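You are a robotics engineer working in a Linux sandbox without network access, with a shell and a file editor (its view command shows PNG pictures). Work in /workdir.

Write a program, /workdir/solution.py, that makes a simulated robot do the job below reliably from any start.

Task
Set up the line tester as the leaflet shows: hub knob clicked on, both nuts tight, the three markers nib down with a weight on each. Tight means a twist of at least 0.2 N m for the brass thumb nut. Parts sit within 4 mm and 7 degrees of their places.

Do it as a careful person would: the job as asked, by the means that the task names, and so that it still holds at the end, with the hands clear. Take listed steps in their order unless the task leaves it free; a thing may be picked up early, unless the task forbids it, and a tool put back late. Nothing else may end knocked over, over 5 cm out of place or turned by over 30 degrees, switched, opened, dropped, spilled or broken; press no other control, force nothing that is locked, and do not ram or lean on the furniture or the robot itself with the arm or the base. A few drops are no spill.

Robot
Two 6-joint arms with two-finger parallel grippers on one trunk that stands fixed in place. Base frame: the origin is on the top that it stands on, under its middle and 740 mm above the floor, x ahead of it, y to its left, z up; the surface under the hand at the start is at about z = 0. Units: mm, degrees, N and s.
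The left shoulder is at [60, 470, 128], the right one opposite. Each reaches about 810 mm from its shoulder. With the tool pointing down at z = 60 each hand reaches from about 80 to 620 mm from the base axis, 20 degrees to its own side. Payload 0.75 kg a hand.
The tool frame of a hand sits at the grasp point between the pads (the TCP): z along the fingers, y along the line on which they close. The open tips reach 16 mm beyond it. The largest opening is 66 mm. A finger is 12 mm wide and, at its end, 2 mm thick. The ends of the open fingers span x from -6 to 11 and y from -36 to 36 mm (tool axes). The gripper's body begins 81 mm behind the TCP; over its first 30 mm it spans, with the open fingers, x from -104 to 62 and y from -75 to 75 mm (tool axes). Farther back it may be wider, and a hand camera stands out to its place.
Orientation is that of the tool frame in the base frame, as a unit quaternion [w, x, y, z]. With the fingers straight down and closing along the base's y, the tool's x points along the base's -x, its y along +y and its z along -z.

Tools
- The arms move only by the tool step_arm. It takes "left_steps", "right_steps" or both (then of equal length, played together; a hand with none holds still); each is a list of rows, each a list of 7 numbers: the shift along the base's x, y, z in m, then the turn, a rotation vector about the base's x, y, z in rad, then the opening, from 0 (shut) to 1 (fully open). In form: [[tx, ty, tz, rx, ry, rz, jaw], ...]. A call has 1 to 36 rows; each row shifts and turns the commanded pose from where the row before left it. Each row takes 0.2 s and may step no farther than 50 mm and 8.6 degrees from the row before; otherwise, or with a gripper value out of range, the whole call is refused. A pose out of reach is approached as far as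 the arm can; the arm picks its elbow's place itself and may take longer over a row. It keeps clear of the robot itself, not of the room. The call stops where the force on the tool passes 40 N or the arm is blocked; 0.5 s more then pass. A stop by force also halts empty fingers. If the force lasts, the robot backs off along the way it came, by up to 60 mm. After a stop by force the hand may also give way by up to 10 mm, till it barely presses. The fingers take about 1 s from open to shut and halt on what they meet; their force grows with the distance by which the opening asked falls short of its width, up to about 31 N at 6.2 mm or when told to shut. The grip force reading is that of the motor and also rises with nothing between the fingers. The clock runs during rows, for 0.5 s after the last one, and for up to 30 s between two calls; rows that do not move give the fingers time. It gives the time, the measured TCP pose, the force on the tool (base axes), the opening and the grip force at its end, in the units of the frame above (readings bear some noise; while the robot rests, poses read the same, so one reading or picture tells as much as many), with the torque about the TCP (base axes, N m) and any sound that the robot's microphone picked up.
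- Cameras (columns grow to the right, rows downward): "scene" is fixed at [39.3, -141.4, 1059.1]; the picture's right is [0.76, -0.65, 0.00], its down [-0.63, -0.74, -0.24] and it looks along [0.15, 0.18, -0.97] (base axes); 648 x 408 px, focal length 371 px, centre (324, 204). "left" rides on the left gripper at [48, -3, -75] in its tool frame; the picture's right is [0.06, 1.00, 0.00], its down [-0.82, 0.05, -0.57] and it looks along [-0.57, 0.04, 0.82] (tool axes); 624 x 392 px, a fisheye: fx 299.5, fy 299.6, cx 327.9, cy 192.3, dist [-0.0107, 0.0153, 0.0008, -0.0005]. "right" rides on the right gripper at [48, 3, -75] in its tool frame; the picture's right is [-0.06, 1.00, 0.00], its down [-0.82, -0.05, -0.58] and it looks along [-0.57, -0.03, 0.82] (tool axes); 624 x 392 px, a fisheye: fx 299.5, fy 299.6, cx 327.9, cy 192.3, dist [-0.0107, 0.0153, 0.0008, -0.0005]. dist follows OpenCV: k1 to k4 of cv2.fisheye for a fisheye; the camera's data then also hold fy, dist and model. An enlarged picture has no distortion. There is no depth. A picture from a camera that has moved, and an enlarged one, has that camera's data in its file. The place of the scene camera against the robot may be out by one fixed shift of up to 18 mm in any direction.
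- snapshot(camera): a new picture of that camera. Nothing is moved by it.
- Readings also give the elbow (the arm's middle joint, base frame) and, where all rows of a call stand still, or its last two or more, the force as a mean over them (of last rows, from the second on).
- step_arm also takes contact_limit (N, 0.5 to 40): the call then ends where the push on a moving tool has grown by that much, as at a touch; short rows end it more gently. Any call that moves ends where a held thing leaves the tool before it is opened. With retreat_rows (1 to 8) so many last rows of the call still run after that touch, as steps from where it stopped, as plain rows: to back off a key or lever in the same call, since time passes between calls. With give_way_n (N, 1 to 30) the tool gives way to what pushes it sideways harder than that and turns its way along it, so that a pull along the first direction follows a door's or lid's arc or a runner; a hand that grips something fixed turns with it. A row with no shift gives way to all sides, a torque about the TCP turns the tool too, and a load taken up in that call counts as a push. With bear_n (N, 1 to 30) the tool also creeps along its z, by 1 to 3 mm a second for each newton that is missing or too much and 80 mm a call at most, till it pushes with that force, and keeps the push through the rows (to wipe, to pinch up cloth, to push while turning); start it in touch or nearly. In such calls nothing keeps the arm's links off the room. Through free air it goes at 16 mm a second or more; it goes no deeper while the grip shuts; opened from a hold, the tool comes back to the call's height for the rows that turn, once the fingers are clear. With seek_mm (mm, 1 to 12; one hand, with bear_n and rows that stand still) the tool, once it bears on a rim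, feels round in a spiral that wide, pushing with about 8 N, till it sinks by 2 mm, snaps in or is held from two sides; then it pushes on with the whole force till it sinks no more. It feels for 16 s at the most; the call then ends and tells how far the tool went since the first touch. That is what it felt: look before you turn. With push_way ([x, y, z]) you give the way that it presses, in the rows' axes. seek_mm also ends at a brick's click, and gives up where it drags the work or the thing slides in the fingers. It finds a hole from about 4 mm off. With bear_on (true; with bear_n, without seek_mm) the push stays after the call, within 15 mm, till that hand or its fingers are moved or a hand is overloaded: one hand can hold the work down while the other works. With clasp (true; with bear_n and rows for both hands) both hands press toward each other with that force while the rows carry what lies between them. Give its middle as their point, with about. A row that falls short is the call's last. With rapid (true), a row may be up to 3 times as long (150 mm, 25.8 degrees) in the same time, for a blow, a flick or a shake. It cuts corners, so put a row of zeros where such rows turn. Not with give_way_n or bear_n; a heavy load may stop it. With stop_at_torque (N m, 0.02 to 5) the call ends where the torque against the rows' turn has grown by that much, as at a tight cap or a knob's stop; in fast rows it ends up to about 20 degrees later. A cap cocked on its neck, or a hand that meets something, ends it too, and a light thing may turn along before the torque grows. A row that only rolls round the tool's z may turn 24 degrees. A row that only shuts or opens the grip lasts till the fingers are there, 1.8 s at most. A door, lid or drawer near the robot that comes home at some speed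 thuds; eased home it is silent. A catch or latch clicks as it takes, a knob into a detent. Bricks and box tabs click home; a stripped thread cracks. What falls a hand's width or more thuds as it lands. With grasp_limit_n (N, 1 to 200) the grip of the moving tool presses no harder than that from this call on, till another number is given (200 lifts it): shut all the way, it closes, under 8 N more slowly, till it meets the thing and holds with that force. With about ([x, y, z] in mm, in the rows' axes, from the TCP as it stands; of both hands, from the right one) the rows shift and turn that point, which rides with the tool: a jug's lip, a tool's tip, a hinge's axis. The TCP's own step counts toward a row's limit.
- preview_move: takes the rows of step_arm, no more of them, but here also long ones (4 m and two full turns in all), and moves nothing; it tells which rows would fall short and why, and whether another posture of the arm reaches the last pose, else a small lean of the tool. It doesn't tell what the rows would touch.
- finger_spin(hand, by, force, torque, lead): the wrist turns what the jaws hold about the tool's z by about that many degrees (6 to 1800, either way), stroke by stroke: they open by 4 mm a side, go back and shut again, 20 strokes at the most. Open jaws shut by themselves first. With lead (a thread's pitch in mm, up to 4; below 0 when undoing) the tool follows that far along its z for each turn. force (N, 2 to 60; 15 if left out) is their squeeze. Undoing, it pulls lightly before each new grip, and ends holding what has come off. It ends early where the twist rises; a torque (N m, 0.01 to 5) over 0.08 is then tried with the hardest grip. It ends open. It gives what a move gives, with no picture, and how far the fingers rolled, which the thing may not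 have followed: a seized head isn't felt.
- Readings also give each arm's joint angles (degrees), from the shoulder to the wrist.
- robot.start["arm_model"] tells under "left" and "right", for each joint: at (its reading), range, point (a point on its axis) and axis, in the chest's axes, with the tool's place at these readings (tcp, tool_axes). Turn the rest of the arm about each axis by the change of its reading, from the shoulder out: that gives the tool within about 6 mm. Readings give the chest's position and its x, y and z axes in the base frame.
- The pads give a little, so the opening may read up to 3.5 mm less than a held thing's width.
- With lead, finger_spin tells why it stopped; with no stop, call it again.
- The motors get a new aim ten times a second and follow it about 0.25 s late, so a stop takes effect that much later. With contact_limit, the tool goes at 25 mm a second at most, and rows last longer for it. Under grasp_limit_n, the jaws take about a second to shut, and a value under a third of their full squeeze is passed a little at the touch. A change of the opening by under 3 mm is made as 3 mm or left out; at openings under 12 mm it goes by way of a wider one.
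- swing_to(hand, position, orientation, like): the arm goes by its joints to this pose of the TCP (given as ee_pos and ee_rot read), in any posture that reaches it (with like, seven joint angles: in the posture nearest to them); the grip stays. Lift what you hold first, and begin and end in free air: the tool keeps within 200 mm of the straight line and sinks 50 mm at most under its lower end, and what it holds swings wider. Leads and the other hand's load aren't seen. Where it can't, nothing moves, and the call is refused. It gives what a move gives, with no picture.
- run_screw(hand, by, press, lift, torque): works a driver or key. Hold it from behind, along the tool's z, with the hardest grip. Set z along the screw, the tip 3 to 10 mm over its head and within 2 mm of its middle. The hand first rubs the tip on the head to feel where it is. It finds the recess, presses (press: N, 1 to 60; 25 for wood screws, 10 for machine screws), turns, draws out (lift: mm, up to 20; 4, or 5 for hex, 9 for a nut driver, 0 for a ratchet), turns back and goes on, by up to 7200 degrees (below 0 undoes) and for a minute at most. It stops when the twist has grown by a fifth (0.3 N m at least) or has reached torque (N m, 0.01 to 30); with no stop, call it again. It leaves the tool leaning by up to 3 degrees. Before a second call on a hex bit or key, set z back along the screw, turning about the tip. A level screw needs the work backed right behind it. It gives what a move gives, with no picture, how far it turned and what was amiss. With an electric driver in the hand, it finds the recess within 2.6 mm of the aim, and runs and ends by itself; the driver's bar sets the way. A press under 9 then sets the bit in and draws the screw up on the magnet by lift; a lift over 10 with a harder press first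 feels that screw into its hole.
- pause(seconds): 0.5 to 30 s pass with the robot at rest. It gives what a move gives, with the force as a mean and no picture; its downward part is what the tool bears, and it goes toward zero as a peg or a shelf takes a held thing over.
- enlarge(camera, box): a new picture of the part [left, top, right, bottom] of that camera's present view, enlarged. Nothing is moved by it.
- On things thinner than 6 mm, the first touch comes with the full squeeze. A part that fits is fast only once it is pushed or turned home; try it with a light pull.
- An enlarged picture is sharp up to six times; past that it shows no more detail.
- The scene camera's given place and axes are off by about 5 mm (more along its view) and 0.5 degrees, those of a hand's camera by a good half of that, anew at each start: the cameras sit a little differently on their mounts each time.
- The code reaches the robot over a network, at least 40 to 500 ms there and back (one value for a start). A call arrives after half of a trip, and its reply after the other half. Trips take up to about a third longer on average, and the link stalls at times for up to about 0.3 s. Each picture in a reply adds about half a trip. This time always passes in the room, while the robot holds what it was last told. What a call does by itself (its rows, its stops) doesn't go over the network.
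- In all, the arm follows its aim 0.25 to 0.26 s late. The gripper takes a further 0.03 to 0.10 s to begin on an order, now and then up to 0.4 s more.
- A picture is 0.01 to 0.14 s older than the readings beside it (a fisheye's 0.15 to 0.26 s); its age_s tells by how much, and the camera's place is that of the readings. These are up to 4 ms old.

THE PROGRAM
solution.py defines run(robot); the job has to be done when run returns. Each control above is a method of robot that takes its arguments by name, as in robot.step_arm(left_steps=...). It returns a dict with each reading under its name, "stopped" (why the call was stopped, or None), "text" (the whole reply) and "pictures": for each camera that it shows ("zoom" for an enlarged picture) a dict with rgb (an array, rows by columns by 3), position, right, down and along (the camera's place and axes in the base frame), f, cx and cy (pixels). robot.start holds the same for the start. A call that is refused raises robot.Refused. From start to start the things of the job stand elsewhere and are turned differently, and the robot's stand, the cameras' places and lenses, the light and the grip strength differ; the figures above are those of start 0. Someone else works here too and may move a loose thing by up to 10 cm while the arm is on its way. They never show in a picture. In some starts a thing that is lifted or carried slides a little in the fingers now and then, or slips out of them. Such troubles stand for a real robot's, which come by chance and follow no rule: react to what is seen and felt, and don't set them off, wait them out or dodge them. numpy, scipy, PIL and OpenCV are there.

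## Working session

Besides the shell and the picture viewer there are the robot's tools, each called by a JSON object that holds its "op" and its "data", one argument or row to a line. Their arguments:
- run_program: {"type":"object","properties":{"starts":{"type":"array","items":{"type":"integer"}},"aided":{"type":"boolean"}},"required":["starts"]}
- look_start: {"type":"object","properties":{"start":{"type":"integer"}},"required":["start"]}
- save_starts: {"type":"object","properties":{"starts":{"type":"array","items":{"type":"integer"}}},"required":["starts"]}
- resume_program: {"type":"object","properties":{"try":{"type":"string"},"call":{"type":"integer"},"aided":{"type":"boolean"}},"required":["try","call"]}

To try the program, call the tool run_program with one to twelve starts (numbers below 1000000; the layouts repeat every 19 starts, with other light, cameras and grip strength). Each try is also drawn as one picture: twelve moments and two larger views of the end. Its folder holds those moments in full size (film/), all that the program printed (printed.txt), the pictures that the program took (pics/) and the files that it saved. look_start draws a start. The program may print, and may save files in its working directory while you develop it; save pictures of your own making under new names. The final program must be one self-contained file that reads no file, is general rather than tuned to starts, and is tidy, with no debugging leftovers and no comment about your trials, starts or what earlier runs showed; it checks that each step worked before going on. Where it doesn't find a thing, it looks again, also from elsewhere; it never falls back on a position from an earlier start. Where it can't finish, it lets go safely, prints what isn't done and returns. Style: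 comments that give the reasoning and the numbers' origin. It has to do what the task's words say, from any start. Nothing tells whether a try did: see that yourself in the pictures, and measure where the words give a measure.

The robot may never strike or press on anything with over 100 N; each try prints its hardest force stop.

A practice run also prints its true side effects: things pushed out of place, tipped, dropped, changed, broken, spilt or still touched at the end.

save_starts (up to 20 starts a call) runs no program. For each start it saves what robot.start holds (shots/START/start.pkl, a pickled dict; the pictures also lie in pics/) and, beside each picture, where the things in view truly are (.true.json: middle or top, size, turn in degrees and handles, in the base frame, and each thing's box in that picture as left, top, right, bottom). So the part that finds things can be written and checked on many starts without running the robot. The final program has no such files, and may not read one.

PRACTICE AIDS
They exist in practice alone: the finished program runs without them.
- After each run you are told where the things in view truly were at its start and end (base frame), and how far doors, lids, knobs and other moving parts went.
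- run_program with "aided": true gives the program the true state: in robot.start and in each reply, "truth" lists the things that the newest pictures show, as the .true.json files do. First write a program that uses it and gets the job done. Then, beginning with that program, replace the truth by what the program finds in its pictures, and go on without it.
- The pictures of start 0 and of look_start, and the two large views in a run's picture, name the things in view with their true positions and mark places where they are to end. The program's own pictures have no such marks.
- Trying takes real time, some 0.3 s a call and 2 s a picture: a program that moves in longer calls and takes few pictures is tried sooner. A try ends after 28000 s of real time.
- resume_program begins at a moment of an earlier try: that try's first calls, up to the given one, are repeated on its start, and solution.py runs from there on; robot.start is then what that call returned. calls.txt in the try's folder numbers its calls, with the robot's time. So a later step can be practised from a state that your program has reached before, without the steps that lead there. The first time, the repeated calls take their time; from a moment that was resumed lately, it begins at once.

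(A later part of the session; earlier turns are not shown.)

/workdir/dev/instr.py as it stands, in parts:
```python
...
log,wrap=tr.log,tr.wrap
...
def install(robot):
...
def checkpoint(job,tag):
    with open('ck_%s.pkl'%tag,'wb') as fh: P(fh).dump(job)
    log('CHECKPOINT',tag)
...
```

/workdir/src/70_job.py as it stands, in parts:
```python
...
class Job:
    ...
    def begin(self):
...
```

```bash
cd /workdir && cat src/60_plan.py src/70_job.py; cat dev/instr.py dev/lib.py dev/mytrace.py dev/rec.py dev/fits.py; cat solution.py
```

```text
# ---------------------------------------------------------------------------
# Planning: which hand takes a part, how, and where it is set down in between.
# ---------------------------------------------------------------------------

SPARE = 10  # the jaws open this much wider than a part: five times the hand's error on each side


@functools.lru_cache(None)
def holds(kind):
    """Poses of a part in the tool's frame: its axis crosses the pads, at every 10 degrees."""
    spins = (90, -90) if kind is BRIDGE else (0,)
    return [pose(PAD * (Z if kind is NUT and not pitch else 1), ry((180 + pitch) * DEG) @ rz(spin * DEG)) @ shift(z=-grip)
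            for pitch in (0, *range(10, 360, 10)) for grip in kind.grips for spin in spins]


def pick_rise(part):
    """How far a part is lifted straight up: a marker has to leave its block."""
    return 70 if part.kind in MARKERS.values() else 35


class Planner:
    def __init__(self, bench):
        self.bench = bench

    def reach(self, hand, tools):
        """The cost of keeping near the joints' stops along these poses, and the first posture."""
        postures = [None]
        for tool in tools:
            postures.append(hand.calibration.joints_for(tool, postures[-1], 1))
            if hand.kinematics.room(postures[-1]) < 3:
                return np.inf, None
        room, q = min(map(hand.kinematics.room, postures[1:])), postures[1]
        return 4 * np.exp(-room / 6) + 0.1 * (abs(q[3]) + abs(q[5])), q

    def squeeze(self, hand, q, opening, obstacles, rises=(0,)):
        """The cost of coming near to things, in a posture and above it."""
        points, room = hand.skin(q, opening)
        gaps = self.bench.gaps(np.vstack([points + rise * Z for rise in rises]), np.tile(room, len(rises)), obstacles)
        return 3 * np.exp(-gaps / 2.5).sum() if gaps.min() > 0.4 else np.inf

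    def station(self, hand, part, T, hold, rise):
        """The best turn about a part's axis from which to hold it at T: the cost and the tool's pose."""
        options = []
        for spin in range(0, 1 if part.kind is BRIDGE else 360, 15):
            tool = T @ pose(axes=rz(spin * DEG)) @ inv(hold)
            if tool[2, 2] < -0.42 and abs(tool[2, 1]) < 0.3:
                cost, q = self.reach(hand, (tool, shift(z=rise) @ tool))
                # A steep tool is steadier, and a camera that looks down sees more of the board.
                cost += 2.5 * (1 + tool[2, 2]) + 3 * abs(tool[2, 1]) + 1 + (tool @ hand.mount)[2, 2]
                options.append((cost, q, tool))
        best, obstacles = (np.inf, None), self.bench.things(part) + self.bench.furniture + [part.at(T)]
        for cost, q, tool in sorted(options, key=lambda option: option[0]):
            if cost + 0.4 < best[0] and cost + self.squeeze(hand, q, part.width + SPARE, obstacles) < best[0]:
                cost += self.squeeze(hand, q, part.width + SPARE, obstacles, (0, 14, 30))
                best = min(best, (cost, tool), key=lambda entry: entry[0])
        return best

    def stations(self, part, T, rise, only=None):
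        """For each hand and hold with which a part can be had at T, the cost and the tool's pose."""
        keys = only or itertools.product(self.bench.hands, range(len(holds(part.kind))))
        found = {(hand, k): self.station(hand, part, T, holds(part.kind)[k], rise) for hand, k in keys}
        return {key: entry for key, entry in found.items() if entry[1] is not None}

    def free_spots(self, part):
        """Level, roomy places: one near the part, and three that both arms reach."""
        bench = self.bench
        spots = apply(bench.frame, list(itertools.product(range(-240, 130, 12), range(-360, 361, 12), [0])))
        rim = circle(part.size + 10, 0, 8)[0]
        around = np.array([bench.heights(spots + step, bench.landmarks + bench.holders[:len(HOLDERS)]) for step in rim])
        spots = (spots + around[0][:, None] * Z)[(np.ptp(around, axis=0) < 1) & (around[0] < PLATE_TOP + 1)]
        room = np.min([body.distance(spots + 15 * Z) for body in bench.things(part)[2:] + bench.furniture[1:]], axis=0)
        wishes = [part.centre, *(np.array([260, y, 0]) for y in (0, -110, 110))]
        best = {np.argmax(np.minimum(room, 55 + part.size) - 0.2 * np.linalg.norm(spots - wish, axis=1)) for wish in wishes}
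        return [spots[k] for k in best if room[k] > part.size + 10]

    def first_leg(self, part, seat, rise):
        """Cost, hand, hold, the tool's pose at the pick, and the part's next place on its way to the seat.

        A part that neither hand can take there in one hold is set down on the way, standing or
        lying, and taken anew: that passes it to the other hand, or turns it over.
        """
        toppled = bool(part.T[2, 2] < 0.5)
        starts = [part.T] + [end_for_end(part).T] * (part.kind is SLEEVE and toppled)
        only = [(hand, 0) for hand in self.bench.hands] if part.kind is NUT else None  # spun about the tool's z
        places = [(T, self.stations(part, T, pick_rise(part))) for T in starts]
        onward = [(0, seat, self.stations(part, seat, rise, only))]

        def best_leg(stations):
            legs = [(4 + rest + cost + there[key][0], key[0], holds(part.kind)[key[1]], tool, T)
                    for rest, T, there in onward for key, (cost, tool) in stations.items() if key in there]
            return min(legs, key=lambda leg: leg[0], default=(np.inf,))

        if min(best_leg(stations)[0] for _, stations in places) > 13:
            stances = [(0, 0)] + [(90, heading) for heading in range(0, 360, 45)] * toppled
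            poses = [resting(part.kind, tilt * DEG, heading * DEG, spot)
                     for spot in self.free_spots(part) for tilt, heading in stances]
            stops = [(T, self.stations(part, T, 35)) for T in poses]
            for _ in range(2):
                onward = onward[:1] + [(best_leg(stations)[0], T, stations) for T, stations in stops]
        return min((best_leg(stations) for _, stations in places), key=lambda leg: leg[0])
# ---------------------------------------------------------------------------
# The job.
# ---------------------------------------------------------------------------

class Job:
    def __init__(self, robot):
        self.robot = robot
        self.bench = Bench(robot)
        self.planner = Planner(self.bench)

    def settle(self, hand, tool, within, point=PAD):
        """Brings the tool down to a pose until a point of it is within so many mm, sideways."""
        for _ in range(6):
            hand.approach(tool)
            miss = apply(hand.T, point) - apply(tool, point)
            if length(miss[:2]) < within and abs(miss[2]) < 2:
                break

    def go_over(self, hand, tool, rise):
        self.bench.rest(self.bench.other(hand))
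        q = hand.calibration.joints_for(tool)
        if q is None:
            raise Trouble(f'a pose is out of the {hand.side} arm\'s reach')
        self.bench.travel(hand, hand.joints_for(shift(z=rise) @ tool, q))

    def measure(self, hand, part, mm=3):
        """Fits a resting part in a fresh close-up. Returns whether it is there."""
        view = hand.look(part.centre, 55 + part.size)
        fit = self.bench.fit_resting(part, [view], mm, min(10, mm * view.f / length(part.centre - view.eye)))
        return fit.share > 0.4

    def measure_hold(self, hand):
        """Fits the part between the fingers: it can slide along the pads and swivel between them."""
        part = hand.part
        if abs(hand.width - part.width + 1) > 4:
            hand.part = None
            raise Trouble(f'the {part.name} slipped out')
        view = hand.look(apply(hand.T @ hand.hold, part.middle), 45 + part.size)
        x, y, z = hand.T[:3, :3].T
        moves = freedom([3 * x, 0.7 * y, 3 * z], np.array([1.5 * x, 6 * y, 1.5 * z]) * DEG)
        fit = fit_part(part, [view], self.bench.things(part), moves, 8)
        hand.hold = inv(hand.T) @ part.T
        return fit

    def pick(self, hand, part, tool):
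        grip = inv(part.T) @ tool
        over = apply(part.T, part.corners)[:, 2].max() - apply(tool, PAD)[2] + 9  # tips level with its top
        hand.jaw = min(OPEN, part.width + SPARE)
        self.go_over(hand, tool, over + 20)
        self.bench.locate(hand)
        if not self.measure(hand, part):
            raise Trouble(f'the {part.name} is not where it was')
        tool = part.T @ grip
        self.settle(hand, shift(z=over + 3) @ tool, 1.2)
        hand.glide(tool)
        miss = hand.T[:3, 3] - tool[:3, 3]
        if length(miss) > 1.3:
            hand.glide(pose(-miss) @ tool)
        hand.set_jaw(0)
        hand.part, hand.hold = part, inv(hand.T) @ part.T
        hand.hold[1, 3] -= apply(hand.hold, part.middle)[1]
        hand.glide(shift(z=pick_rise(part)) @ tool, still=3)
        self.measure_hold(hand)

    def put(self, hand, place, depth=0, host=None):
        """Lowers the held part to a place, of which the last depth mm are on or in the host."""
        part = hand.part
        tool = self.planner.station(hand, part, place, hand.hold, depth + 15)[1]
        if tool is None:
            raise Trouble(f'the {part.name} sits too far askew in the fingers')
        place = tool @ hand.hold
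        self.go_over(hand, tool, depth + 20)
        self.bench.locate(hand)
        self.measure_hold(hand)
        if host:
            before = host.T
            self.measure(hand, host, 1.5)
            mouth = apply(place, depth * Z)
            place = pose(apply(host.T @ inv(before), mouth) - mouth) @ place
        tool, foot = place @ inv(hand.hold), hand.hold[:3, 3]
        hand.approach(shift(z=depth + 10) @ tool)
        self.settle(hand, shift(z=depth + 4) @ tool, 0.7, foot)
        for level in sorted({max(depth - 8, -3), -3}, reverse=True):
            hand.glide(shift(z=level) @ tool, 5)
            for radius in (1, 1.8, 2.6):
                if apply(hand.T, foot)[2] - place[2, 3] < max(level, -1.5) + 3.5:
                    break
                turns = np.arange(1, 17) * np.pi / 6
                hand.follow([hand.joints_for(shift(radius * np.cos(a), radius * np.sin(a), level - 3) @ tool)
                             for a in turns] + [hand.joints_for(shift(z=level) @ tool)])
        return apply(hand.T, foot)[2] - place[2, 3]

    def let_go(self, hand):
        part, hand.part = hand.part, None
        part.T = hand.T @ hand.hold
        hand.set_jaw(part.width + SPARE)
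        over = apply(part.T, part.corners)[:, 2].max() - apply(hand.T, PAD)[2] + 9
        hand.glide(shift(z=over + 20) @ hand.calibration.true_pose(hand.wanted), still=3)
        self.bench.locate(hand)
        if not self.measure(hand, part):
            raise Trouble(f'the {part.name} is not where it was put')

    def press_home(self, hand):
        reply = hand.play([np.zeros(6)] * 25, bear_n=28, push_way=[0, 0, -1])
        hand.lose_track()
        hand.get_in_step()
        return reply

    def tighten(self, hand):
        for _ in range(5):
            reply = hand.read(self.robot.finger_spin(hand=hand.side, by=1800, force=15, torque=0.3, lead=1.25))
            if reply['stopped'] or 'twist' in reply['text']:
                break
        hand.lose_track()
        return reply

    def bring(self, kind, seat, depth, host=None):
        """Takes a loose part of this kind to its seat, by way of other places if need be."""
        bench = self.bench
        loose = [part for part in bench.parts if part.kind is kind and not part.mounted]
        part = min(loose, key=lambda part: length(part.centre - seat[:3, 3]))
        for _ in range(5):
            if abs(part.T[2, 2]) < 0.99:
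                hand = min(bench.hands, key=lambda hand: length(hand.kinematics.shoulder - part.centre))
                bench.rest(bench.other(hand))
                part = bench.inspect(hand, part)
            leg = self.planner.first_leg(part, seat, depth + 20)
            if len(leg) == 1:
                raise Trouble(f'no way to take the {part.name}')
            _, hand, hold, tool, place = leg
            part.T = tool @ hold
            self.pick(hand, part, tool)
            if place is seat:
                self.put(hand, seat, depth, host)
                if kind is KNOB:
                    self.press_home(hand)
                if kind is NUT:
                    self.tighten(hand)
                    hand.hold = inv(hand.T) @ seat
                self.let_go(hand)
                part.mounted = True
                return part
            self.put(hand, place)
            self.let_go(hand)

    def begin(self):
        bench = self.bench
        for hand in bench.hands:
            bench.rest(hand)
        view = View(self.robot.snapshot(camera='scene')['pictures']['scene'])
        view.screens = [body for hand in bench.hands for body in (hand.body(), *hand.links())]
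        bench.find_tester(view)
        bench.survey()
"""dev only: logging wrappers + checkpoints"""
import sys; sys.path.insert(0,'/workdir/dev')
from lib import *
import lib, mytrace as tr, os, re
log,wrap=tr.log,tr.wrap
S=np.array([1,1,1,1/DEG,1/DEG,1/DEG]); G={}
def f(v): return '['+' '.join('%.1f'%x for x in v)+']'
def tilt(T): return angle(T[:3,2],Z)/DEG
def vs_truth(part):
    B=G['bench']; off=np.array([359,-30 if B.frame[1,3]<20 else 70,0]); c=apply(inv(B.frame),part.centre)+off
    m=[(length(c-t['centre']),i,t) for i,t in enumerate(G.get('truth') or []) if part.name.split()[-1] in t['name']]
    s='%s rig%s t%.1f'%(part.name,f(c-off),tilt(part.T))
    if m and min(m)[0]<150: t=min(m)[2]; s+=' (err%s true t%d)'%(f(c-t['centre']),t['tilt'])
    return s
def extra(text): return ' | '.join(l for l in text.split('\n') if l and not re.match(r'(time|left_|right_|chest|\w+ joints allow)',l))[:400]
def install(robot):
    rb=tr.Tr.rb=Rec(robot); put=rb._put
    def _put(name,k,r,dt):
        if isinstance(r,dict):
            if r.get('pictures'): G['truth']=r.get('truth')
            if name in('step_arm','finger_spin','swing_to') and extra(r['text']): log('   TEXT',name,extra(r['text']))
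        elif isinstance(r,str): log('   ',name,r[:200])
        put(name,k,r,dt)
    rb._put=_put
    if G.get('done'): return rb
    G['done']=1
    wrap(Bench,'__init__',lambda r,b,s,*a: G.update(bench=s))
    def reg(r,b,s,v,d): log('   reg',r and (round(r.share,2),r.count),f(apply(v.T@inv(b),d[0])-d[0]),f(difference(v.T,b)[3:]/DEG))
    wrap(Bench,'register',reg,lambda s,v,d:v.T)
    wrap(Bench,'route',lambda r,b,s,h,g: r[1]>0 and log('   route',h.side,len(r[0]),'short',round(r[1],1)))
    wrap(Hand,'follow',lambda r,b,s,*a,**k: tr.Tr.rb.note('ctl',(s.side,s.wanted,s.heading,s.trim,s.q)))
    wrap(Hand,'approach',lambda r,b,s,*a,**k: log('     appr',f(r*S)))
    wrap(Hand,'glide',lambda r,b,s,T,*a,**k: log('     glide',f(difference(s.T,T)*S),'F',f(r[s.side+'_wrist_force'])))
    wrap(Hand,'set_jaw',lambda r,b,s,o: log('     jaw',o,s.width,r[s.side+'_grip_force']))
    wrap(Hand,'find_own_fingers',lambda r,b,s: log('   fingers',r,f(difference(inv(s.given_mount)@s.mount,np.eye(4))*S)))
    def vi(r,b,s,p): s.call=tr.Tr.rb.n
    wrap(View,'__init__',vi)
    wrap(Bench,'find_tester',lambda r,b,s,v: log('tester',round(r,2),f(s.frame[:3,3])))
    def fp(r,b,s,views,kinds,seldom=False,near=None):
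        ev={id(p):e for e,p in r}
        if views is not G.get('views'): G['views']=views; tr.Tr.rb.note('survey',(s.frame,[(v.call,v.T,[(b.size,b.T) for b in v.screens]) for v in views],near,[(p.name,p.T,p.mounted) for p in s.parts[:b]]))
        log('  found','; '.join('%s %s t%d e%d'%(p.name.split()[-1][:4],np.round(apply(inv(s.frame),p.centre)).astype(int).tolist(),tilt(p.T),ev[id(p)]) for p in s.parts[b:]),'| rivals',[(round(e),round(tilt(p.T))) for e,p in sorted(r,key=lambda x:-x[0])[1:4]] if near is not None else '')
    wrap(Bench,'find_parts',fp,lambda s,*a,**k:len(s.parts))
    fit0=lib.fit_part
    def fitp(part,views,*a,**k):
        r=fit0(part,views,*a,**k); G['fit']=(r,views); return r
    lib.fit_part=fitp
    def keep(tag,part):
        r,views=G['fit']; v=views[-1]; p,t=visible_edges(v,[part],G['bench'].things(part),5,.7); tr.Tr.rb.note('fit',(v.call,v.T,p,t,tag)); return '%.2f/%d'%(r.share,r.count)
    wrap(Job,'measure',lambda r,b,s,h,p,*a,**k: log('  measure',keep('m',p),'moved',f(p.centre-b),vs_truth(p)),lambda s,h,p,*a,**k:p.centre)
    wrap(Job,'measure_hold',lambda r,b,s,h,*a,**k: log('  hold',keep('h',h.part),'w',h.width,'moved',f(apply(h.hold@inv(b),PAD)-PAD),f(difference(h.hold,b)[3:]/DEG),vs_truth(h.part)),lambda s,h,*a,**k:h.hold)
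    def leg(r,b,s,p,seat,*a,**k):
        log(' leg',p.name,'cost %.1f'%r[0],*([r[1].side,'alpha %d'%(angle(r[2][:3,2],-Z)/DEG+.5),'tool tilt %d'%(180.5-tilt(r[3])),'seat' if r[4] is seat else 'via %s t%d'%(f(apply(inv(s.bench.frame),r[4][:3,3])),tilt(r[4]))] if len(r)>1 else []))
    wrap(Planner,'first_leg',leg)
    wrap(Job,'put',lambda r,b,s,h,*a,**k: log('  put ->',r,'tool tilt %d'%(180.5-tilt(h.T)),'q',np.round(h.q/DEG).astype(int)))
    wrap(Trouble,'__init__',lambda r,b,s,*a: log('TROUBLE',*a))
    return rb
NAMES={k.name:k for k in FLAT+SMALL}
class P(pickle.Pickler):
    def persistent_id(s,o):
        if isinstance(o,Rec): return 'robot'
        if isinstance(o,Kind) and o.kind is o: return o.name
class U(pickle.Unpickler):
    def persistent_load(s,k): return tr.Tr.rb if k=='robot' else NAMES[k]
def checkpoint(job,tag):
    with open('ck_%s.pkl'%tag,'wb') as fh: P(fh).dump(job)
    log('CHECKPOINT',tag)
def restore(path):
    job=U(open(path,'rb')).load(); G['bench']=job.bench
    for p in job.bench.parts:
        for k,v in p.kind.__dict__.items():
            if k not in('T','mounted'): setattr(p,k,v)
    return job
"""dev: load the src pieces into one namespace"""
import glob,sys
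sys.path.insert(0,'/workdir/dev')
from rec import *
from mont import mont
for _f in sorted(glob.glob('/workdir/src/*.py')):
    exec(compile(open(_f).read(),_f,'exec'))
np.set_printoptions(precision=2,suppress=True,linewidth=200)
def draw(view,points=None,hits=None,scale=1,g=0.7,text=''):
    im=np.clip(255*(view.rgb[...,::-1]/np.percentile(view.rgb,99.5))**g,0,255).astype(np.uint8)
    im=cv2.resize(im,None,fx=scale,fy=scale,interpolation=cv2.INTER_CUBIC if scale>=1 else cv2.INTER_AREA)
    if points is not None and len(points):
        for k,p in enumerate(np.clip((view.project(points)+.5)*scale-.5,-99,9999)):
            c=(0,255,0) if hits is None or hits[k]>0.4 else (0,0,255)
            cv2.circle(im,(int(round(p[0]*16)),int(round(p[1]*16))),12,c,-1,cv2.LINE_AA,4)
    cv2.putText(im,text,(4,14),0,0.5,(0,255,255),1)
    return im
def save(ims,cols=3): mont(ims,min(cols,len(ims)),'/workdir/tmp/m.png')
"""dev only: instruments the program from outside"""
import time, functools, pickle, numpy as np
class Tr:
    f=None; rb=None; t0=time.time(); depth=0
def log(*a):
    if Tr.f is None: Tr.f=open('trace.txt','w')
    print('%4d %4d'%(Tr.rb.n if Tr.rb else 0,time.time()-Tr.t0),' '*Tr.depth,*a,file=Tr.f,flush=True)
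def wrap(cls,name,after=None,before=None):
    fn=getattr(cls,name)
    @functools.wraps(fn)
    def w(*a,**k):
        b=before(*a,**k) if before else None
        r=fn(*a,**k)
        if after: after(r,b,*a,**k)
        return r
    setattr(cls,name,w)
"""dev only: records every call and reply into log.pkl (stream of pickles)"""
import pickle, time, cv2, numpy as np
class Rec:
    def __init__(s, robot):
        s._r=robot; s.Refused=robot.Refused; s.start=robot.start; s._f=open('log.pkl','wb'); s.n=0
        s._put('start',{},robot.start,0)
    def _put(s,name,k,r,dt):
        if isinstance(r,dict):
            r=dict(r); r['pictures']={c:{**p,'rgb':cv2.imencode('.png',np.ascontiguousarray(p['rgb']),[cv2.IMWRITE_PNG_COMPRESSION,1])[1]} for c,p in r.get('pictures',{}).items()}
        pickle.dump((name,k,r,dt),s._f); s._f.flush()
    def note(s,tag,obj):
        pickle.dump(('note',tag,obj,0),s._f); s._f.flush()
    def __getattr__(s,name):
        fn=getattr(s._r,name)
        def f(**k):
            t=time.time()
            try: r=fn(**k)
            except s.Refused as e:
                s.n+=1; s._put(name,k,'REFUSED '+str(e),0); raise
            s.n+=1; s._put(name,k,r,time.time()-t); return r
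        return f
def load(d,decode=True):
    out=[]
    with open(d+'/log.pkl','rb') as f:
        while True:
            try: e=pickle.load(f)
            except (EOFError,pickle.UnpicklingError): break
            if decode and e[0]!='note' and isinstance(e[2],dict):
                for p in e[2]['pictures'].values(): p['rgb']=cv2.imdecode(p['rgb'],1)
            out.append(e)
    return out
def dec(p):
    return p if p['rgb'].ndim==3 else {**p,'rgb':cv2.imdecode(p['rgb'],1)}
def last(k=1):
    import glob
    return sorted(glob.glob('/workdir/runs/*'))[-k]
def rundir(n):
    import glob
    return glob.glob('/workdir/runs/%03d_*'%int(n))[0]
"""fits.py RUNDIR cols scale call... : pictures (with logged fits) -> tmp/m.png"""
import sys; sys.path.insert(0,'/workdir/dev')
from lib import *
import os; os.system('rm -f /workdir/tmp/m.png'); d=sys.argv[1]; d=d if '/' in d else glob.glob('/workdir/runs/'+d+'*')[0]
L=load(d,False); calls=[e for e in L if e[0]!='note']; fits={e[2][0]:e[2] for e in L if e[0]=='note' and e[1]=='fit'}; ims=[]
for c in map(int,sys.argv[4:]):
    while not calls[c][2]['pictures']: c-=1
    v=View(dec(list(calls[c][2]['pictures'].values())[0])); p=h=None
    if c in fits and len(fits[c][2]):
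        _,v.T,p,t,tag=fits[c]; h=Fit([(v,p,t)],any_way(.001,.0001),v.eye,.8).hits
    ims.append(draw(v,p,h,scale=float(sys.argv[3]),text=str(c)))
save(ims,int(sys.argv[2]))
import sys; sys.path.insert(0,'/workdir/dev')
from instr import *
def run(robot):
    rb=install(robot); job=Job(rb); job.begin(); F=job.bench.frame; checkpoint(job,'a')
    job.bring(RING,F@shift(z=21),20); checkpoint(job,'b')
    t=job.bring(TURNTABLE,F@shift(z=29),12); checkpoint(job,'c')
    job.bring(KNOB,t.T@shift(z=10),20,t); checkpoint(job,'d')
    for y in POSTS: job.bring(SLEEVE,F@shift(0,y,21),88)
    checkpoint(job,'e')
    b=job.bring(BRIDGE,F@shift(z=79),30); checkpoint(job,'f')
```

View /workdir/start0/pics/000_scene.png

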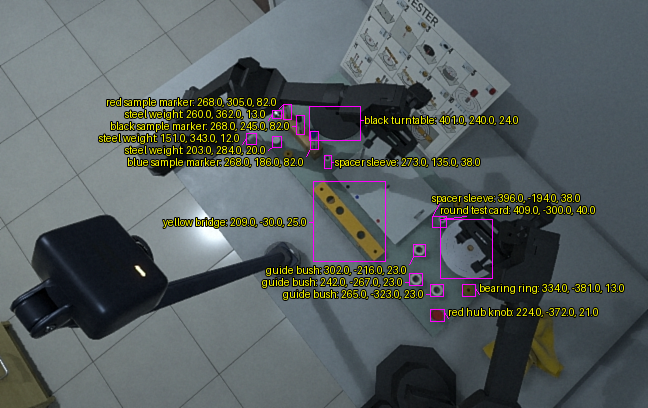

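```bash
cd /workdir && cat runs/009_start5/trace.txt | cut -c1-220 | sed -n 1,200p
```

```text
   2    2     TEXT step_arm right joints allow a turn about the tool's z of: [170.0, -170.0]
   4    4     TEXT step_arm left joints allow a turn about the tool's z of: [170.0, -170.0]
   5   12  tester 0.77 [353.0 -36.2 0.0]
   6   19     TEXT step_arm right joints allow a turn about the tool's z of: [170.0, -170.0]
   7   20     TEXT step_arm right joints allow a turn about the tool's z of: [170.0, -170.0]
   7   20       jaw 20 20.4 0.1
   9   22     TEXT step_arm right joints allow a turn about the tool's z of: [170.0, -170.0]
   9   22       jaw 66.0 66.0 0.0
  10   23     fingers True [1.7 -0.8 1.7 0.0 -0.1 0.3]
  11   24     reg (0.76, 300) [-6.5 -10.5 1.4] [-0.3 2.4 0.4]
  12   25     reg (0.87, 233) [-1.1 0.4 -1.6] [0.1 -0.2 -0.1]
  13   28     TEXT step_arm right joints allow a turn about the tool's z of: [170.0, -170.0]
  14   29     reg (0.91, 227) [1.4 -3.1 -0.9] [0.1 0.1 0.1]
  15   30     reg (0.92, 184) [-0.0 -0.0 -0.1] [0.1 -0.0 0.0]
  16   33     TEXT step_arm right joints allow a turn about the tool's z of: [170.0, -170.0]
  17   34     reg (0.89, 99) [2.5 -2.0 -0.6] [0.4 0.1 0.0]
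  18   34     reg (0.91, 166) [0.2 -0.6 -1.3] [0.2 -0.0 0.1]
  19   35     reg (0.9, 66) [0.0 -0.2 0.4] [0.0 0.0 -0.0]
  20   38     TEXT step_arm right joints allow a turn about the tool's z of: [170.0, -170.0]
  21   39     reg (0.79, 158) [1.7 0.8 1.6] [-0.1 0.4 -0.2]
  22   40     reg (0.81, 154) [-0.1 1.1 -2.4] [0.1 -0.2 -0.1]
  23   41     reg (0.8, 122) [1.7 -1.6 1.0] [0.2 0.3 0.1]
  24   42     reg (0.85, 119) [0.6 -1.3 -0.2] [0.2 0.1 0.1]
  25   44     TEXT step_arm right joints allow a turn about the tool's z of: [170.0, -170.0]
  26   47     TEXT step_arm left joints allow a turn about the tool's z of: [170.0, -170.0]
  27   48     TEXT step_arm left joints allow a turn about the tool's z of: [170.0, -170.0]
  27   48       jaw 20 19.9 0.2
  29   50     TEXT step_arm left joints allow a turn about the tool's z of: [170.0, -170.0]
  29   50       jaw 66.0 66.0 0.0
  30   51     fingers True [0.0 2.1 1.7 0.1 0.0 -0.0]
  31   52     reg (0.73, 329) [-6.9 -0.5 0.5] [0.6 2.9 1.3]
  32   54     reg (0.85, 247) [-1.1 0.6 -1.6] [-0.2 -0.3 0.0]
  33   55     TEXT step_arm left joints allow a turn about the tool's z of: [170.0, -170.0]
  34   56     reg (0.89, 238) [0.6 1.1 0.8] [-0.4 0.1 -0.1]
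  35   57     reg (0.93, 220) [0.2 0.2 0.7] [0.1 0.1 0.1]
  36   59     TEXT step_arm left joints allow a turn about the tool's z of: [170.0, -170.0]
  37   60     reg (0.8, 111) [-0.0 0.7 1.1] [-0.4 0.1 -0.0]
  38   61     reg (0.69, 60) [0.0 0.1 0.5] [-0.0 0.0 0.0]
  39   64     TEXT step_arm left joints allow a turn about the tool's z of: [170.0, -170.0]
  40   65     reg (0.81, 243) [-0.0 0.1 -0.3] [-0.0 0.1 0.0]
  41   65     reg (0.83, 284) [-0.2 -0.3 -2.0] [-0.1 -0.2 -0.0]
  42   66     reg (0.8, 167) [-0.1 0.4 -0.1] [-0.0 -0.0 -0.0]
  43   67     reg (0.86, 106) [-0.3 -0.3 0.2] [0.1 -0.0 0.0]
  44   70     TEXT step_arm left joints allow a turn about the tool's z of: [170.0, -170.0]
  45   71     reg (0.78, 280) [0.1 -0.1 -11.8] [0.0 1.2 0.0]
  49   76    found brid [-150, 0, 25] t0 e205; card [50, -270, 40] t0 e153; turn [36, 326, 24] t0 e112 | rivals 
  49   87    found ring [-44, -170, 13] t0 e47; bush [-38, -224, 23] t0 e46; bush [-127, -232, 23] t0 e43; bush [-145, -175, 24] t0 e40; mark [-91, 215, 81] t0 e34; nut [-14, -364, 16] t0 e34; mark [-91, 335, 82] t0 e31;
  49   87  CHECKPOINT a
  49   89   leg bearing ring cost 7.3 right alpha 0 tool tilt 0 seat
  50   99     TEXT step_arm right joints allow a turn about the tool's z of: [210.0, -130.0]
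  51  100     reg (0.95, 57) [0.6 -0.2 2.1] [-0.2 -0.2 0.2]
  52  101    measure 0.88/165 moved [0.2 0.8 -1.3] bearing ring rig[-43.7 -169.3 12.0] t0.1 (err[0.3 0.7 -1.0] true t0)
  53  103     TEXT step_arm right joints allow a turn about the tool's z of: [210.0, -130.0]
  53  103       appr [1.1 -1.1 -0.7 -0.2 -0.0 -0.2]
  54  104     TEXT step_arm right joints allow a turn about the tool's z of: [210.0, -130.0]
  54  104       appr [0.1 0.4 -0.0 0.2 -0.1 -0.0]
  55  105     TEXT step_arm right joints allow a turn about the tool's z of: [210.0, -130.0]
  55  105       glide [-0.2 0.1 -0.2 0.2 -0.1 0.1] F [0.9 1.2 3.5]
  56  107     TEXT step_arm right joints allow a turn about the tool's z of: [210.0, -130.0]
  56  107       jaw 0 30.5 32.8
  57  111     TEXT step_arm right joints allow a turn about the tool's z of: [210.0, -130.0]
  57  111       glide [-0.6 -1.8 -1.7 -0.5 0.4 -0.1] F [0.6 0.4 -5.7]
  58  112    hold 0.89/169 w 30.5 moved [-0.6 -0.3 -0.8] [-1.0 0.2 0.0] bearing ring rig[-44.2 -170.8 46.8] t1.7 (err[-0.2 0.2 -0.2] true t0)
  59  118     TEXT step_arm right joints allow a turn about the tool's z of: [170.0, -170.0]
  60  119     TEXT step_arm right joints allow a turn about the tool's z of: [170.0, -170.0]
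  61  120     reg (0.91, 131) [0.1 -0.9 0.1] [0.0 -0.0 -0.1]
  62  121    hold 0.90/169 w 30.5 moved [-0.1 0.1 -0.1] [1.3 1.9 -0.2] bearing ring rig[-0.8 -0.5 66.1] t2.3 (err[0.2 -0.5 0.1] true t2)
  63  123     TEXT step_arm right joints allow a turn about the tool's z of: [170.0, -170.0]
  63  123       appr [-0.4 0.5 -0.8 0.2 0.1 0.2]
  64  125     TEXT step_arm right joints allow a turn about the tool's z of: [170.0, -170.0]
  64  125       appr [0.4 -0.3 1.6 0.2 -0.3 -0.1]
  65  128     TEXT step_arm right joints allow a turn about the tool's z of: [170.0, -170.0]
  65  128       glide [-0.3 -0.0 1.2 0.1 -0.1 -0.1] F [1.3 2.0 3.4]
  66  133     TEXT step_arm right joints allow a turn about the tool's z of: [170.0, -170.0]
  66  133       glide [0.4 0.1 3.4 0.1 0.0 -0.2] F [-0.9 -1.9 9.7]
  66  133    put -> 0.4273226078850847 tool tilt 2 q [57 40 67 -2 70 -3]
  67  137     TEXT step_arm right joints allow a turn about the tool's z of: [170.0, -170.0]
  67  137       jaw 42 42.2 0.0
  68  141     TEXT step_arm right joints allow a turn about the tool's z of: [170.0, -170.0]
  68  141       glide [-0.4 -2.0 -3.4 -0.3 0.6 0.0] F [0.1 0.2 -4.9]
  69  142     reg (0.87, 161) [0.0 0.5 0.0] [-0.1 0.0 0.0]
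  70  143    measure 0.86/150 moved [-0.7 0.1 -0.4] bearing ring rig[-0.3 0.2 25.0] t0.2 (err[-0.3 0.2 -0.0] true t0)
  70  143  CHECKPOINT b
  70  144   leg turntable cost 6.4 left alpha 10 tool tilt 10 seat
  71  149     TEXT step_arm right joints allow a turn about the tool's z of: [170.0, -170.0]
  72  150     TEXT step_arm right joints allow a turn about the tool's z of: [170.0, -170.0]
  73  152     TEXT step_arm left joints allow a turn about the tool's z of: [170.0, -170.0]
  74  153     reg None [-0.0 0.0 -0.0] [0.0 0.0 0.0]
  75  154    measure 0.92/130 moved [0.1 0.0 -1.2] turntable rig[36.3 326.0 22.6] t0.2 (err[0.3 0.0 -1.4] true t0)
  76  155     TEXT step_arm left joints allow a turn about the tool's z of: [170.0, -170.0]
  76  155       appr [0.2 0.5 0.8 0.1 0.1 -0.2]
  77  156     TEXT step_arm left joints allow a turn about the tool's z of: [170.0, -170.0]
  77  156       glide [-0.4 -0.1 0.6 0.2 0.1 0.1] F [-0.2 -0.5 3.4]
  78  159     TEXT step_arm left joints allow a turn about the tool's z of: [170.0, -170.0]
  78  159       jaw 0 15.6 33.2
  79  163     TEXT step_arm left joints allow a turn about the tool's z of: [170.0, -170.0]
  79  163       glide [-2.3 1.1 -4.1 0.5 0.5 -0.3] F [1.5 -0.3 -8.2]
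  80  164    hold 0.90/108 w 15.6 moved [0.1 0.1 0.1] [-0.0 -0.4 -0.0] turntable rig[34.4 327.1 53.5] t0.3 (err[0.4 0.1 -1.5] true t0)
  81  173     TEXT step_arm left joints allow a turn about the tool's z of: [310.0, -30.0]
  82  176     TEXT step_arm left joints allow a turn about the tool's z of: [320.0, -30.0]
  83  177     reg (0.77, 45) [0.5 -2.3 -0.4] [-0.3 -0.4 -0.1]
  84  179    hold 0.90/108 w 15.6 moved [-0.0 -0.0 -0.0] [-0.0 -0.0 -0.0] turntable rig[-0.5 1.1 73.9] t0.3 (err[-0.5 0.1 -1.1] true t0)
  85  181     TEXT step_arm left joints allow a turn about the tool's z of: [320.0, -30.0]
  85  181       appr [-1.1 0.4 -1.1 0.0 0.1 0.0]
  86  183     TEXT step_arm left joints allow a turn about the tool's z of: [320.0, -30.0]
  86  183       appr [-0.6 0.3 0.2 -0.1 -0.0 0.1]
  87  185     TEXT step_arm left joints allow a turn about the tool's z of: [320.0, -30.0]
  87  185       glide [-0.5 -0.5 0.5 -0.0 -0.2 -0.1] F [0.5 -0.4 1.3]
  88  188     TEXT step_arm left joints allow a turn about the tool's z of: [320.0, -30.0]
  88  188       glide [-0.2 -0.7 2.9 -0.2 -0.2 -0.1] F [-1.9 2.6 3.9]
  88  188    put -> -0.041680170376437786 tool tilt 11 q [ -58   44   55   -3   70 -145]
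  89  191     TEXT step_arm left joints allow a turn about the tool's z of: [320.0, -30.0]
  89  191       jaw 26 25.6 0.0
  90  192     TEXT step_arm left joints allow a turn about the tool's z of: [320.0, -30.0]
  90  192       glide [-0.7 0.1 -4.5 0.4 0.4 -0.0] F [2.4 -2.6 -3.7]
  91  193     reg (0.83, 142) [0.5 0.3 0.4] [0.3 0.3 0.0]
  92  194    measure 0.84/131 moved [0.5 0.8 0.2] turntable rig[0.4 0.1 43.4] t0.2 (err[0.4 0.1 -0.6] true t0)
  92  194  CHECKPOINT c
  92  195   leg hub knob cost 5.7 right alpha 10 tool tilt 10 seat
  93  199     TEXT step_arm left joints allow a turn about the tool's z of: [180.0, -160.0]
  94  200     TEXT step_arm left joints allow a turn about the tool's z of: [170.0, -170.0]
  95  203     TEXT step_arm right joints allow a turn about the tool's z of: [180.0, -160.0]
  96  204     reg None [0.0 0.0 -0.0] [0.0 0.0 0.0]
  97  205    measure 0.90/168 moved [0.4 -0.1 -0.9] hub knob rig[-144.8 -345.3 20.6] t0.1 (err[0.2 -0.3 -0.4] true t0)
  98  206     TEXT step_arm right joints allow a turn about the tool's z of: [180.0, -160.0]
  98  206       appr [0.6 -1.8 -1.4 -0.3 0.2 -0.2]
  99  208     TEXT step_arm right joints allow a turn about the tool's z of: [180.0, -160.0]
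  99  208       appr [0.3 0.1 -0.1 -0.1 0.3 0.2]
 100  209     TEXT step_arm right joints allow a turn about the tool's z of: [180.0, -160.0]
 100  209       glide [0.1 -0.2 0.2 -0.0 -0.1 -0.2] F [0.0 1.2 3.9]
 101  212     TEXT step_arm right joints allow a turn about the tool's z of: [180.0, -160.0]
 101  212       jaw 0 26.2 33.6
 102  215     TEXT step_arm right joints allow a turn about the tool's z of: [180.0, -160.0]
 102  215       glide [-1.1 -1.1 0.5 0.2 -0.4 -0.1] F [0.5 0.5 -5.0]
 103  216    hold 0.67/181 w 26.2 moved [1.6 0.1 -2.7] [0.6 -4.6 0.1] hub knob rig[-146.2 -347.1 59.5] t5.0 (err[-0.2 -1.1 2.5] true t0)
 104  224     TEXT step_arm right joints allow a turn about the tool's z of: [280.0, -60.0]
 105  227     TEXT step_arm right joints allow a turn about the tool's z of: [290.0, -60.0]
 106  228     reg (0.94, 186) [0.7 -0.8 0.2] [0.2 0.6 -0.1]
 107  229    hold 0.59/174 w 26.2 moved [0.4 0.2 -0.6] [0.8 -0.5 0.3] hub knob rig[0.7 -0.3 93.6] t1.3 (err[0.7 -0.3 3.6] true t5)
 108  230    measure 1.00/83 moved [-0.0 -0.1 0.1] turntable rig[0.3 0.0 43.5] t0.2 (err[0.3 0.0 -0.5] true t0)
 109  232     TEXT step_arm right joints allow a turn about the tool's z of: [280.0, -60.0]
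 109  232       appr [-1.0 1.0 3.4 0.4 -0.5 0.2]
 110  234     TEXT step_arm right joints allow a turn about the tool's z of: [280.0, -60.0]
 110  234       appr [0.2 -0.2 0.6 0.1 0.3 0.0]
 111  239     TEXT step_arm right joints allow a turn about the tool's z of: [280.0, -60.0]
 111  239       glide [-0.0 -0.1 -0.0 0.1 -0.3 0.1] F [-0.6 2.2 3.5]
 112  248     TEXT step_arm right joints allow a turn about the tool's z of: [280.0, -60.0]
 112  248       glide [0.3 0.5 8.2 0.3 -0.8 -0.2] F [-1.6 0.2 16.1]
 113  266     TEXT step_arm right joints allow a turn about the tool's z of: [280.0, -60.0]
 114  285     TEXT step_arm right joints allow a turn about the tool's z of: [280.0, -60.0]
 115  302     TEXT step_arm right joints allow a turn about the tool's z of: [280.0, -60.0]
 115  302    put -> 5.272335522066925 tool tilt 16 q [  63   34   73  -18   66 -111]
 116  323     TEXT step_arm right joints allow a turn about the tool's z of: [280.0, -60.0] | heard: snap
 118  330     TEXT step_arm right joints allow a turn about the tool's z of: [280.0, -60.0]
 118  330       jaw 38 38.2 0.0
 119  331     TEXT step_arm right joints allow a turn about the tool's z of: [280.0, -60.0]
 119  331       glide [-1.3 0.1 -4.9 -0.4 0.3 0.3] F [0.7 0.5 -5.2]
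 120  332     reg (0.93, 192) [-0.1 -0.5 -0.0] [0.1 0.1 0.0]
 121  333    measure 0.89/157 moved [-1.0 0.0 -2.2] hub knob rig[0.3 0.4 51.7] t0.1 (err[-0.7 -0.6 0.7] true t0)
 121  333  CHECKPOINT d
 121  334   leg sleeve cost 5.3 right alpha 10 tool tilt 10 seat
 122  339     TEXT step_arm right joints allow a turn about the tool's z of: [180.0, -170.0]
 123  339     TEXT step_arm right joints allow a turn about the tool's z of: [180.0, -170.0]
 124  340     reg (0.82, 60) [1.6 2.0 5.2] [0.1 -0.0 0.0]
 125  341    measure 0.92/121 moved [1.7 1.8 3.6] sleeve rig[-75.4 -268.2 41.6] t0.1 (err[1.6 1.8 3.6] true t0)
 126  342     TEXT step_arm right joints allow a turn about the tool's z of: [180.0, -170.0]
 126  342       appr [0.5 0.1 -0.5 0.2 0.1 -0.1]
 127  343     TEXT step_arm right joints allow a turn about the tool's z of: [180.0, -170.0]
 127  343       glide [0.6 -0.2 -0.1 0.1 0.0 -0.3] F [0.6 0.6 3.9]
 128  346     TEXT step_arm right joints allow a turn about the tool's z of: [180.0, -170.0]
 128  346       jaw 0 18.8 32.7
 129  349     TEXT step_arm right joints allow a turn about the tool's z of: [180.0, -170.0]
 129  349       glide [-0.5 -1.9 0.1 -0.3 0.0 -0.2] F [0.8 0.6 -5.2]
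 130  350    hold 0.78/125 w 18.8 moved [0.2 -0.1 -1.2] [-0.7 -0.4 -0.1] sleeve rig[-76.5 -270.8 78.3] t0.4 (err[0.5 1.2 5.3] true t1)
 131  354     TEXT step_arm right joints allow a turn about the tool's z of: [180.0, -160.0]
 132  355     reg (0.89, 136) [-0.7 -1.7 -0.1] [0.1 0.1 0.1]
 133  356    hold 0.71/122 w 18.8 moved [-0.8 -0.1 1.2] [0.1 0.5 -0.2] sleeve rig[-1.3 -116.7 154.7] t1.2 (err[-0.3 -0.7 -0.3] true t1)
 134  358     TEXT step_arm right joints allow a turn about the tool's z of: [180.0, -160.0]
 134  358       appr [-0.5 0.0 0.1 -0.1 0.1 0.1]
 135  360     TEXT step_arm right joints allow a turn about the tool's z of: [180.0, -160.0]
 135  360       appr [0.2 0.4 1.2 -0.0 -0.0 -0.1]
 136  362     TEXT step_arm right joints allow a turn about the tool's z of: [180.0, -160.0]
 136  362       glide [0.3 -0.1 0.5 -0.1 -0.1 -0.4] F [0.8 1.5 3.5]
 137  375     TEXT step_arm right joints allow a turn about the tool's z of: [180.0, -160.0]
 137  375       glide [0.4 0.2 3.7 0.5 -0.2 -0.4] F [3.3 3.5 7.9]
 137  375    put -> 0.6618011499646812 tool tilt 9 q [50 28 81 -4 79 -9]
 138  378     TEXT step_arm right joints allow a turn about the tool's z of: [180.0, -160.0]
 138  378       jaw 30 29.8 0.0
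 139  379     TEXT step_arm right joints allow a turn about the tool's z of: [180.0, -160.0]
 139  379       glide [-1.1 -1.8 -3.1 -0.4 0.5 -0.2] F [1.0 0.4 -4.8]
 140  380     reg (0.88, 150) [0.1 -0.0 -0.8] [0.2 0.1 0.1]
 141  381    measure 0.82/95 moved [-0.5 -0.3 0.2] sleeve rig[-0.0 -113.9 50.9] t0.4 (err[-0.0 -0.9 0.9] true t0)
 142  386     TEXT step_arm right joints allow a turn about the tool's z of: [40.0, -300.0]
 143  386     reg (0.85, 39) [-1.5 0.3 -0.4] [-0.3 0.0 0.1]
 145  391     TEXT step_arm right joints allow a turn about the tool's z of: [240.0, -100.0]
 146  393     TEXT step_arm right joints allow a turn about the tool's z of: [290.0, -50.0]
 147  394     reg (0.8, 153) [-2.2 6.0 1.1] [-0.0 -0.3 -0.1]
 149  399     TEXT step_arm right joints allow a turn about the tool's z of: [170.0, -180.0]
 150  400     TEXT step_arm right joints allow a turn about the tool's z of: [170.0, -180.0]
 151  400     reg None [0.0 -0.0 -0.0] [0.0 0.0 0.0]
```

```bash
cd /workdir && ls -la --time-style=full-iso runs/007_start5 runs/007_start6 | grep -E "trace|log|printed|calls"; head -2 runs/007_start5/trace.txt | cut -c1-100; tail -1 runs/007_start5/trace.txt | cut -c1-60;  tail -1 runs/007_start6/trace.txt | cut -c1-60; stat -c '%w %n' runs/007_start*/trace.txt; sed -n 60,70p runs/009_start5/calls.txt | cut -c1-150; grep -v TEXT runs/009_start5/trace.txt | tail -32 | cut -c1-200; python dev/fits.py 009 3 0.7 124 96 74 103 125 133
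```

```text
-rw-r--r--  1 agent agent     1080 1970-01-01 00:00:00.000000000 +0000 calls.txt
-rw-r--r--  1 agent agent 12542055 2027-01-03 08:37:18.582169317 +0000 log.pkl
-rw-r--r--  1 agent agent        0 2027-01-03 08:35:52.723197511 +0000 printed.txt
-rw-r--r--  1 agent agent     2340 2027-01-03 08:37:16.022169209 +0000 trace.txt
-rw-r--r--  1 agent agent     1082 1970-01-01 00:00:00.000000000 +0000 calls.txt
-rw-r--r--  1 agent agent 13288046 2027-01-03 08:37:15.010169167 +0000 log.pkl
-rw-r--r--  1 agent agent        0 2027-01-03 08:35:52.380203846 +0000 printed.txt
-rw-r--r--  1 agent agent     2333 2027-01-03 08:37:12.954169080 +0000 trace.txt
   1    0  route right 10 0
   3    3  route left 7 0
  54   82  reg (0.79, 280) [28.94 -1.57  0.55  0.05  1.18  0
  54   80  reg (0.75, 307) [ 11.69  -7.87 -21.77   0.68   0.
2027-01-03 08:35:53.670165736 +0000 runs/007_start5/trace.txt
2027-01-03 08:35:53.426165726 +0000 runs/007_start6/trace.txt
60 146.4 s step_arm
61 146.8 s enlarge
62 147.5 s enlarge
63 150.7 s step_arm
64 153.4 s step_arm
65 155.4 s step_arm
66 157.5 s step_arm
67 159.0 s step_arm
68 161.6 s step_arm
69 162.0 s enlarge
70 162.6 s enlarge
 137  375    put -> 0.6618011499646812 tool tilt 9 q [50 28 81 -4 79 -9]
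 138  378       jaw 30 29.8 0.0
 139  379       glide [-1.1 -1.8 -3.1 -0.4 0.5 -0.2] F [1.0 0.4 -4.8]
 140  380     reg (0.88, 150) [0.1 -0.0 -0.8] [0.2 0.1 0.1]
 141  381    measure 0.82/95 moved [-0.5 -0.3 0.2] sleeve rig[-0.0 -113.9 50.9] t0.4 (err[-0.0 -0.9 0.9] true t0)
 143  386     reg (0.85, 39) [-1.5 0.3 -0.4] [-0.3 0.0 0.1]
 147  394     reg (0.8, 153) [-2.2 6.0 1.1] [-0.0 -0.3 -0.1]
 151  400     reg None [0.0 -0.0 -0.0] [0.0 0.0 0.0]
 152  402    found slee [56, -409, 10] t89 e6 | rivals [(4, 90)]
 152  412   leg sleeve cost 16.1 right alpha 90 tool tilt 0 via [-240.0 -233.0 9.7] t90
 154  420     reg None [0.0 0.0 -0.0] [0.0 0.0 0.0]
 155  421    measure 0.88/135 moved [0.2 0.9 2.2] sleeve rig[56.3 -408.2 12.6] t89.8 (err[-0.7 1.8 2.6] true t90)
 156  422       appr [0.8 -0.8 -0.5 -0.1 0.1 0.2]
 157  423       glide [0.5 -0.6 0.8 0.2 -0.2 -0.1] F [0.9 0.2 4.0]
 158  424       jaw 0 18.8 33.5
 159  426       glide [-1.6 -1.0 -1.3 0.1 0.3 -0.1] F [0.6 -0.3 -5.6]
 160  427    hold 0.66/105 w 18.8 moved [-3.0 -0.6 3.3] [0.1 -4.2 -1.0] sleeve rig[55.6 -406.1 42.4] t86.0 (err[0.6 4.9 -0.6] true t90)
 163  437     reg None [0.0 -0.0 -0.0] [0.0 0.0 0.0]
 164  438    hold 0.43/108 w 18.8 moved [-0.5 0.1 2.7] [0.0 -5.0 0.1] sleeve rig[-239.7 -205.0 26.8] t85.1 (err[1.3 4.0 -4.2] true t86)
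 165  441       appr [1.1 -1.1 -0.4 -0.1 0.1 -0.3]
 166  443       appr [0.1 -0.0 -0.3 0.0 0.3 -0.1]
 167  444       glide [1.1 -0.8 0.6 -0.2 -0.4 -0.0] F [-0.3 0.6 6.8]
 167  444    put -> -2.309566637297097 tool tilt 9 q [ 80   0 134  -5  53  -8]
 168  445       jaw 30 29.7 0.1
 169  447       glide [-0.1 -2.0 0.6 -0.1 -0.3 0.1] F [0.0 0.4 -6.5]
 170  447     reg None [-0.0 0.0 0.0] [0.0 0.0 0.0]
 171  448    measure 0.80/144 moved [1.0 -2.3 3.9] sleeve rig[-237.8 -207.1 11.2] t89.5 (err[1.2 0.9 1.2] true t90)
 173  454     reg (0.96, 50) [0.6 0.5 -3.5] [-0.1 0.1 -0.1]
 177  463     reg (0.85, 80) [9.3 0.9 -5.7] [-0.9 -0.0 -0.2]
 182  475     reg None [-0.0 -0.0 -0.0] [0.0 0.0 0.0]
 183  477    found  | rivals []
 183  477  TROUBLE the sleeve is not where it was
```

View /workdir/tmp/m.png

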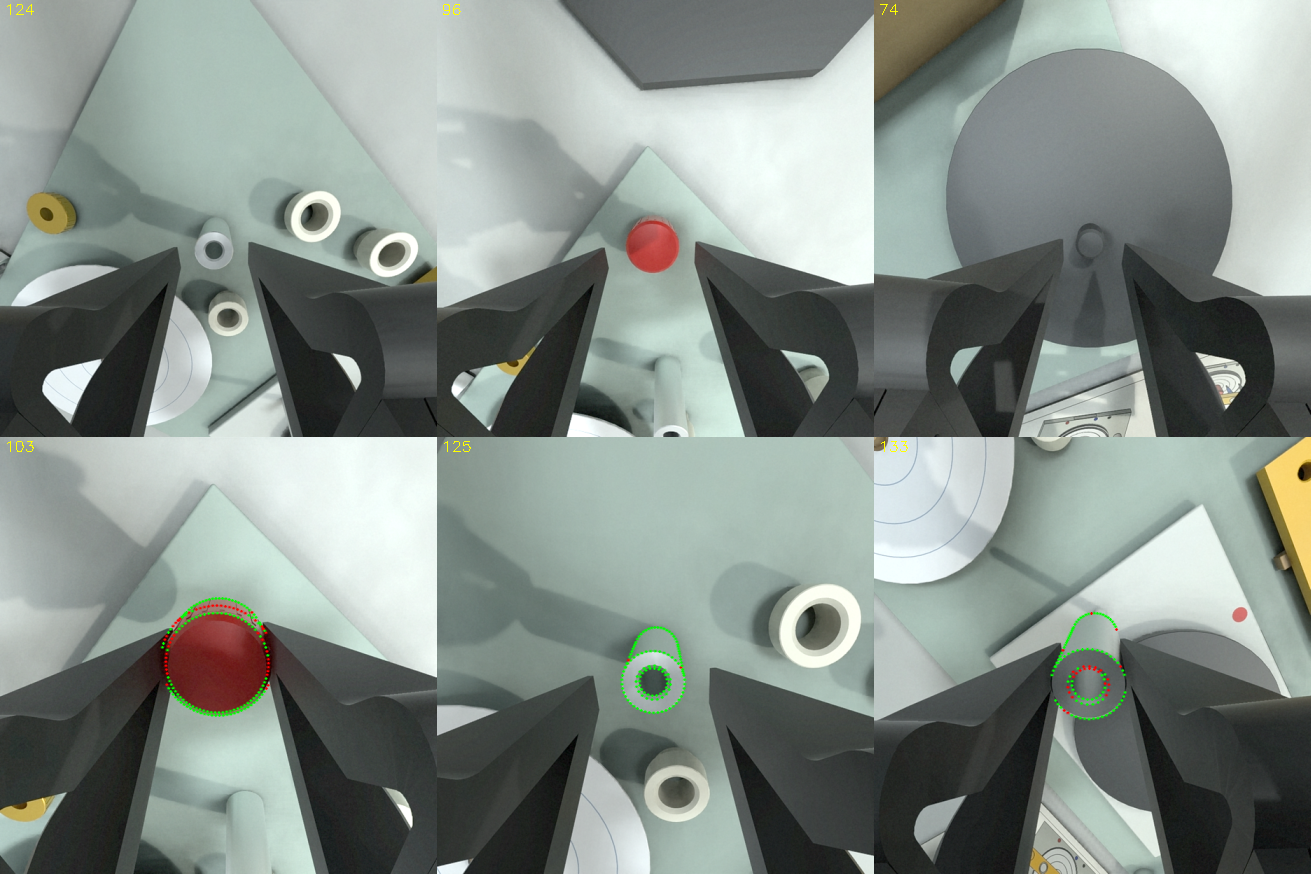

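```bash
cd /workdir && cat > solution.py <<'E'
import sys; sys.path.insert(0,'/workdir/dev')
from instr import *
import resource
def run(robot):
    rb=install(robot); job=Job(rb); job.begin(); checkpoint(job,'a')
    log('mem',resource.getrusage(0).ru_maxrss/1000,'cpu',time.process_time())
E
df -h /workdir | tail -1
```

```text
/dev/vda        252G  1.8G   80G   3% /
```

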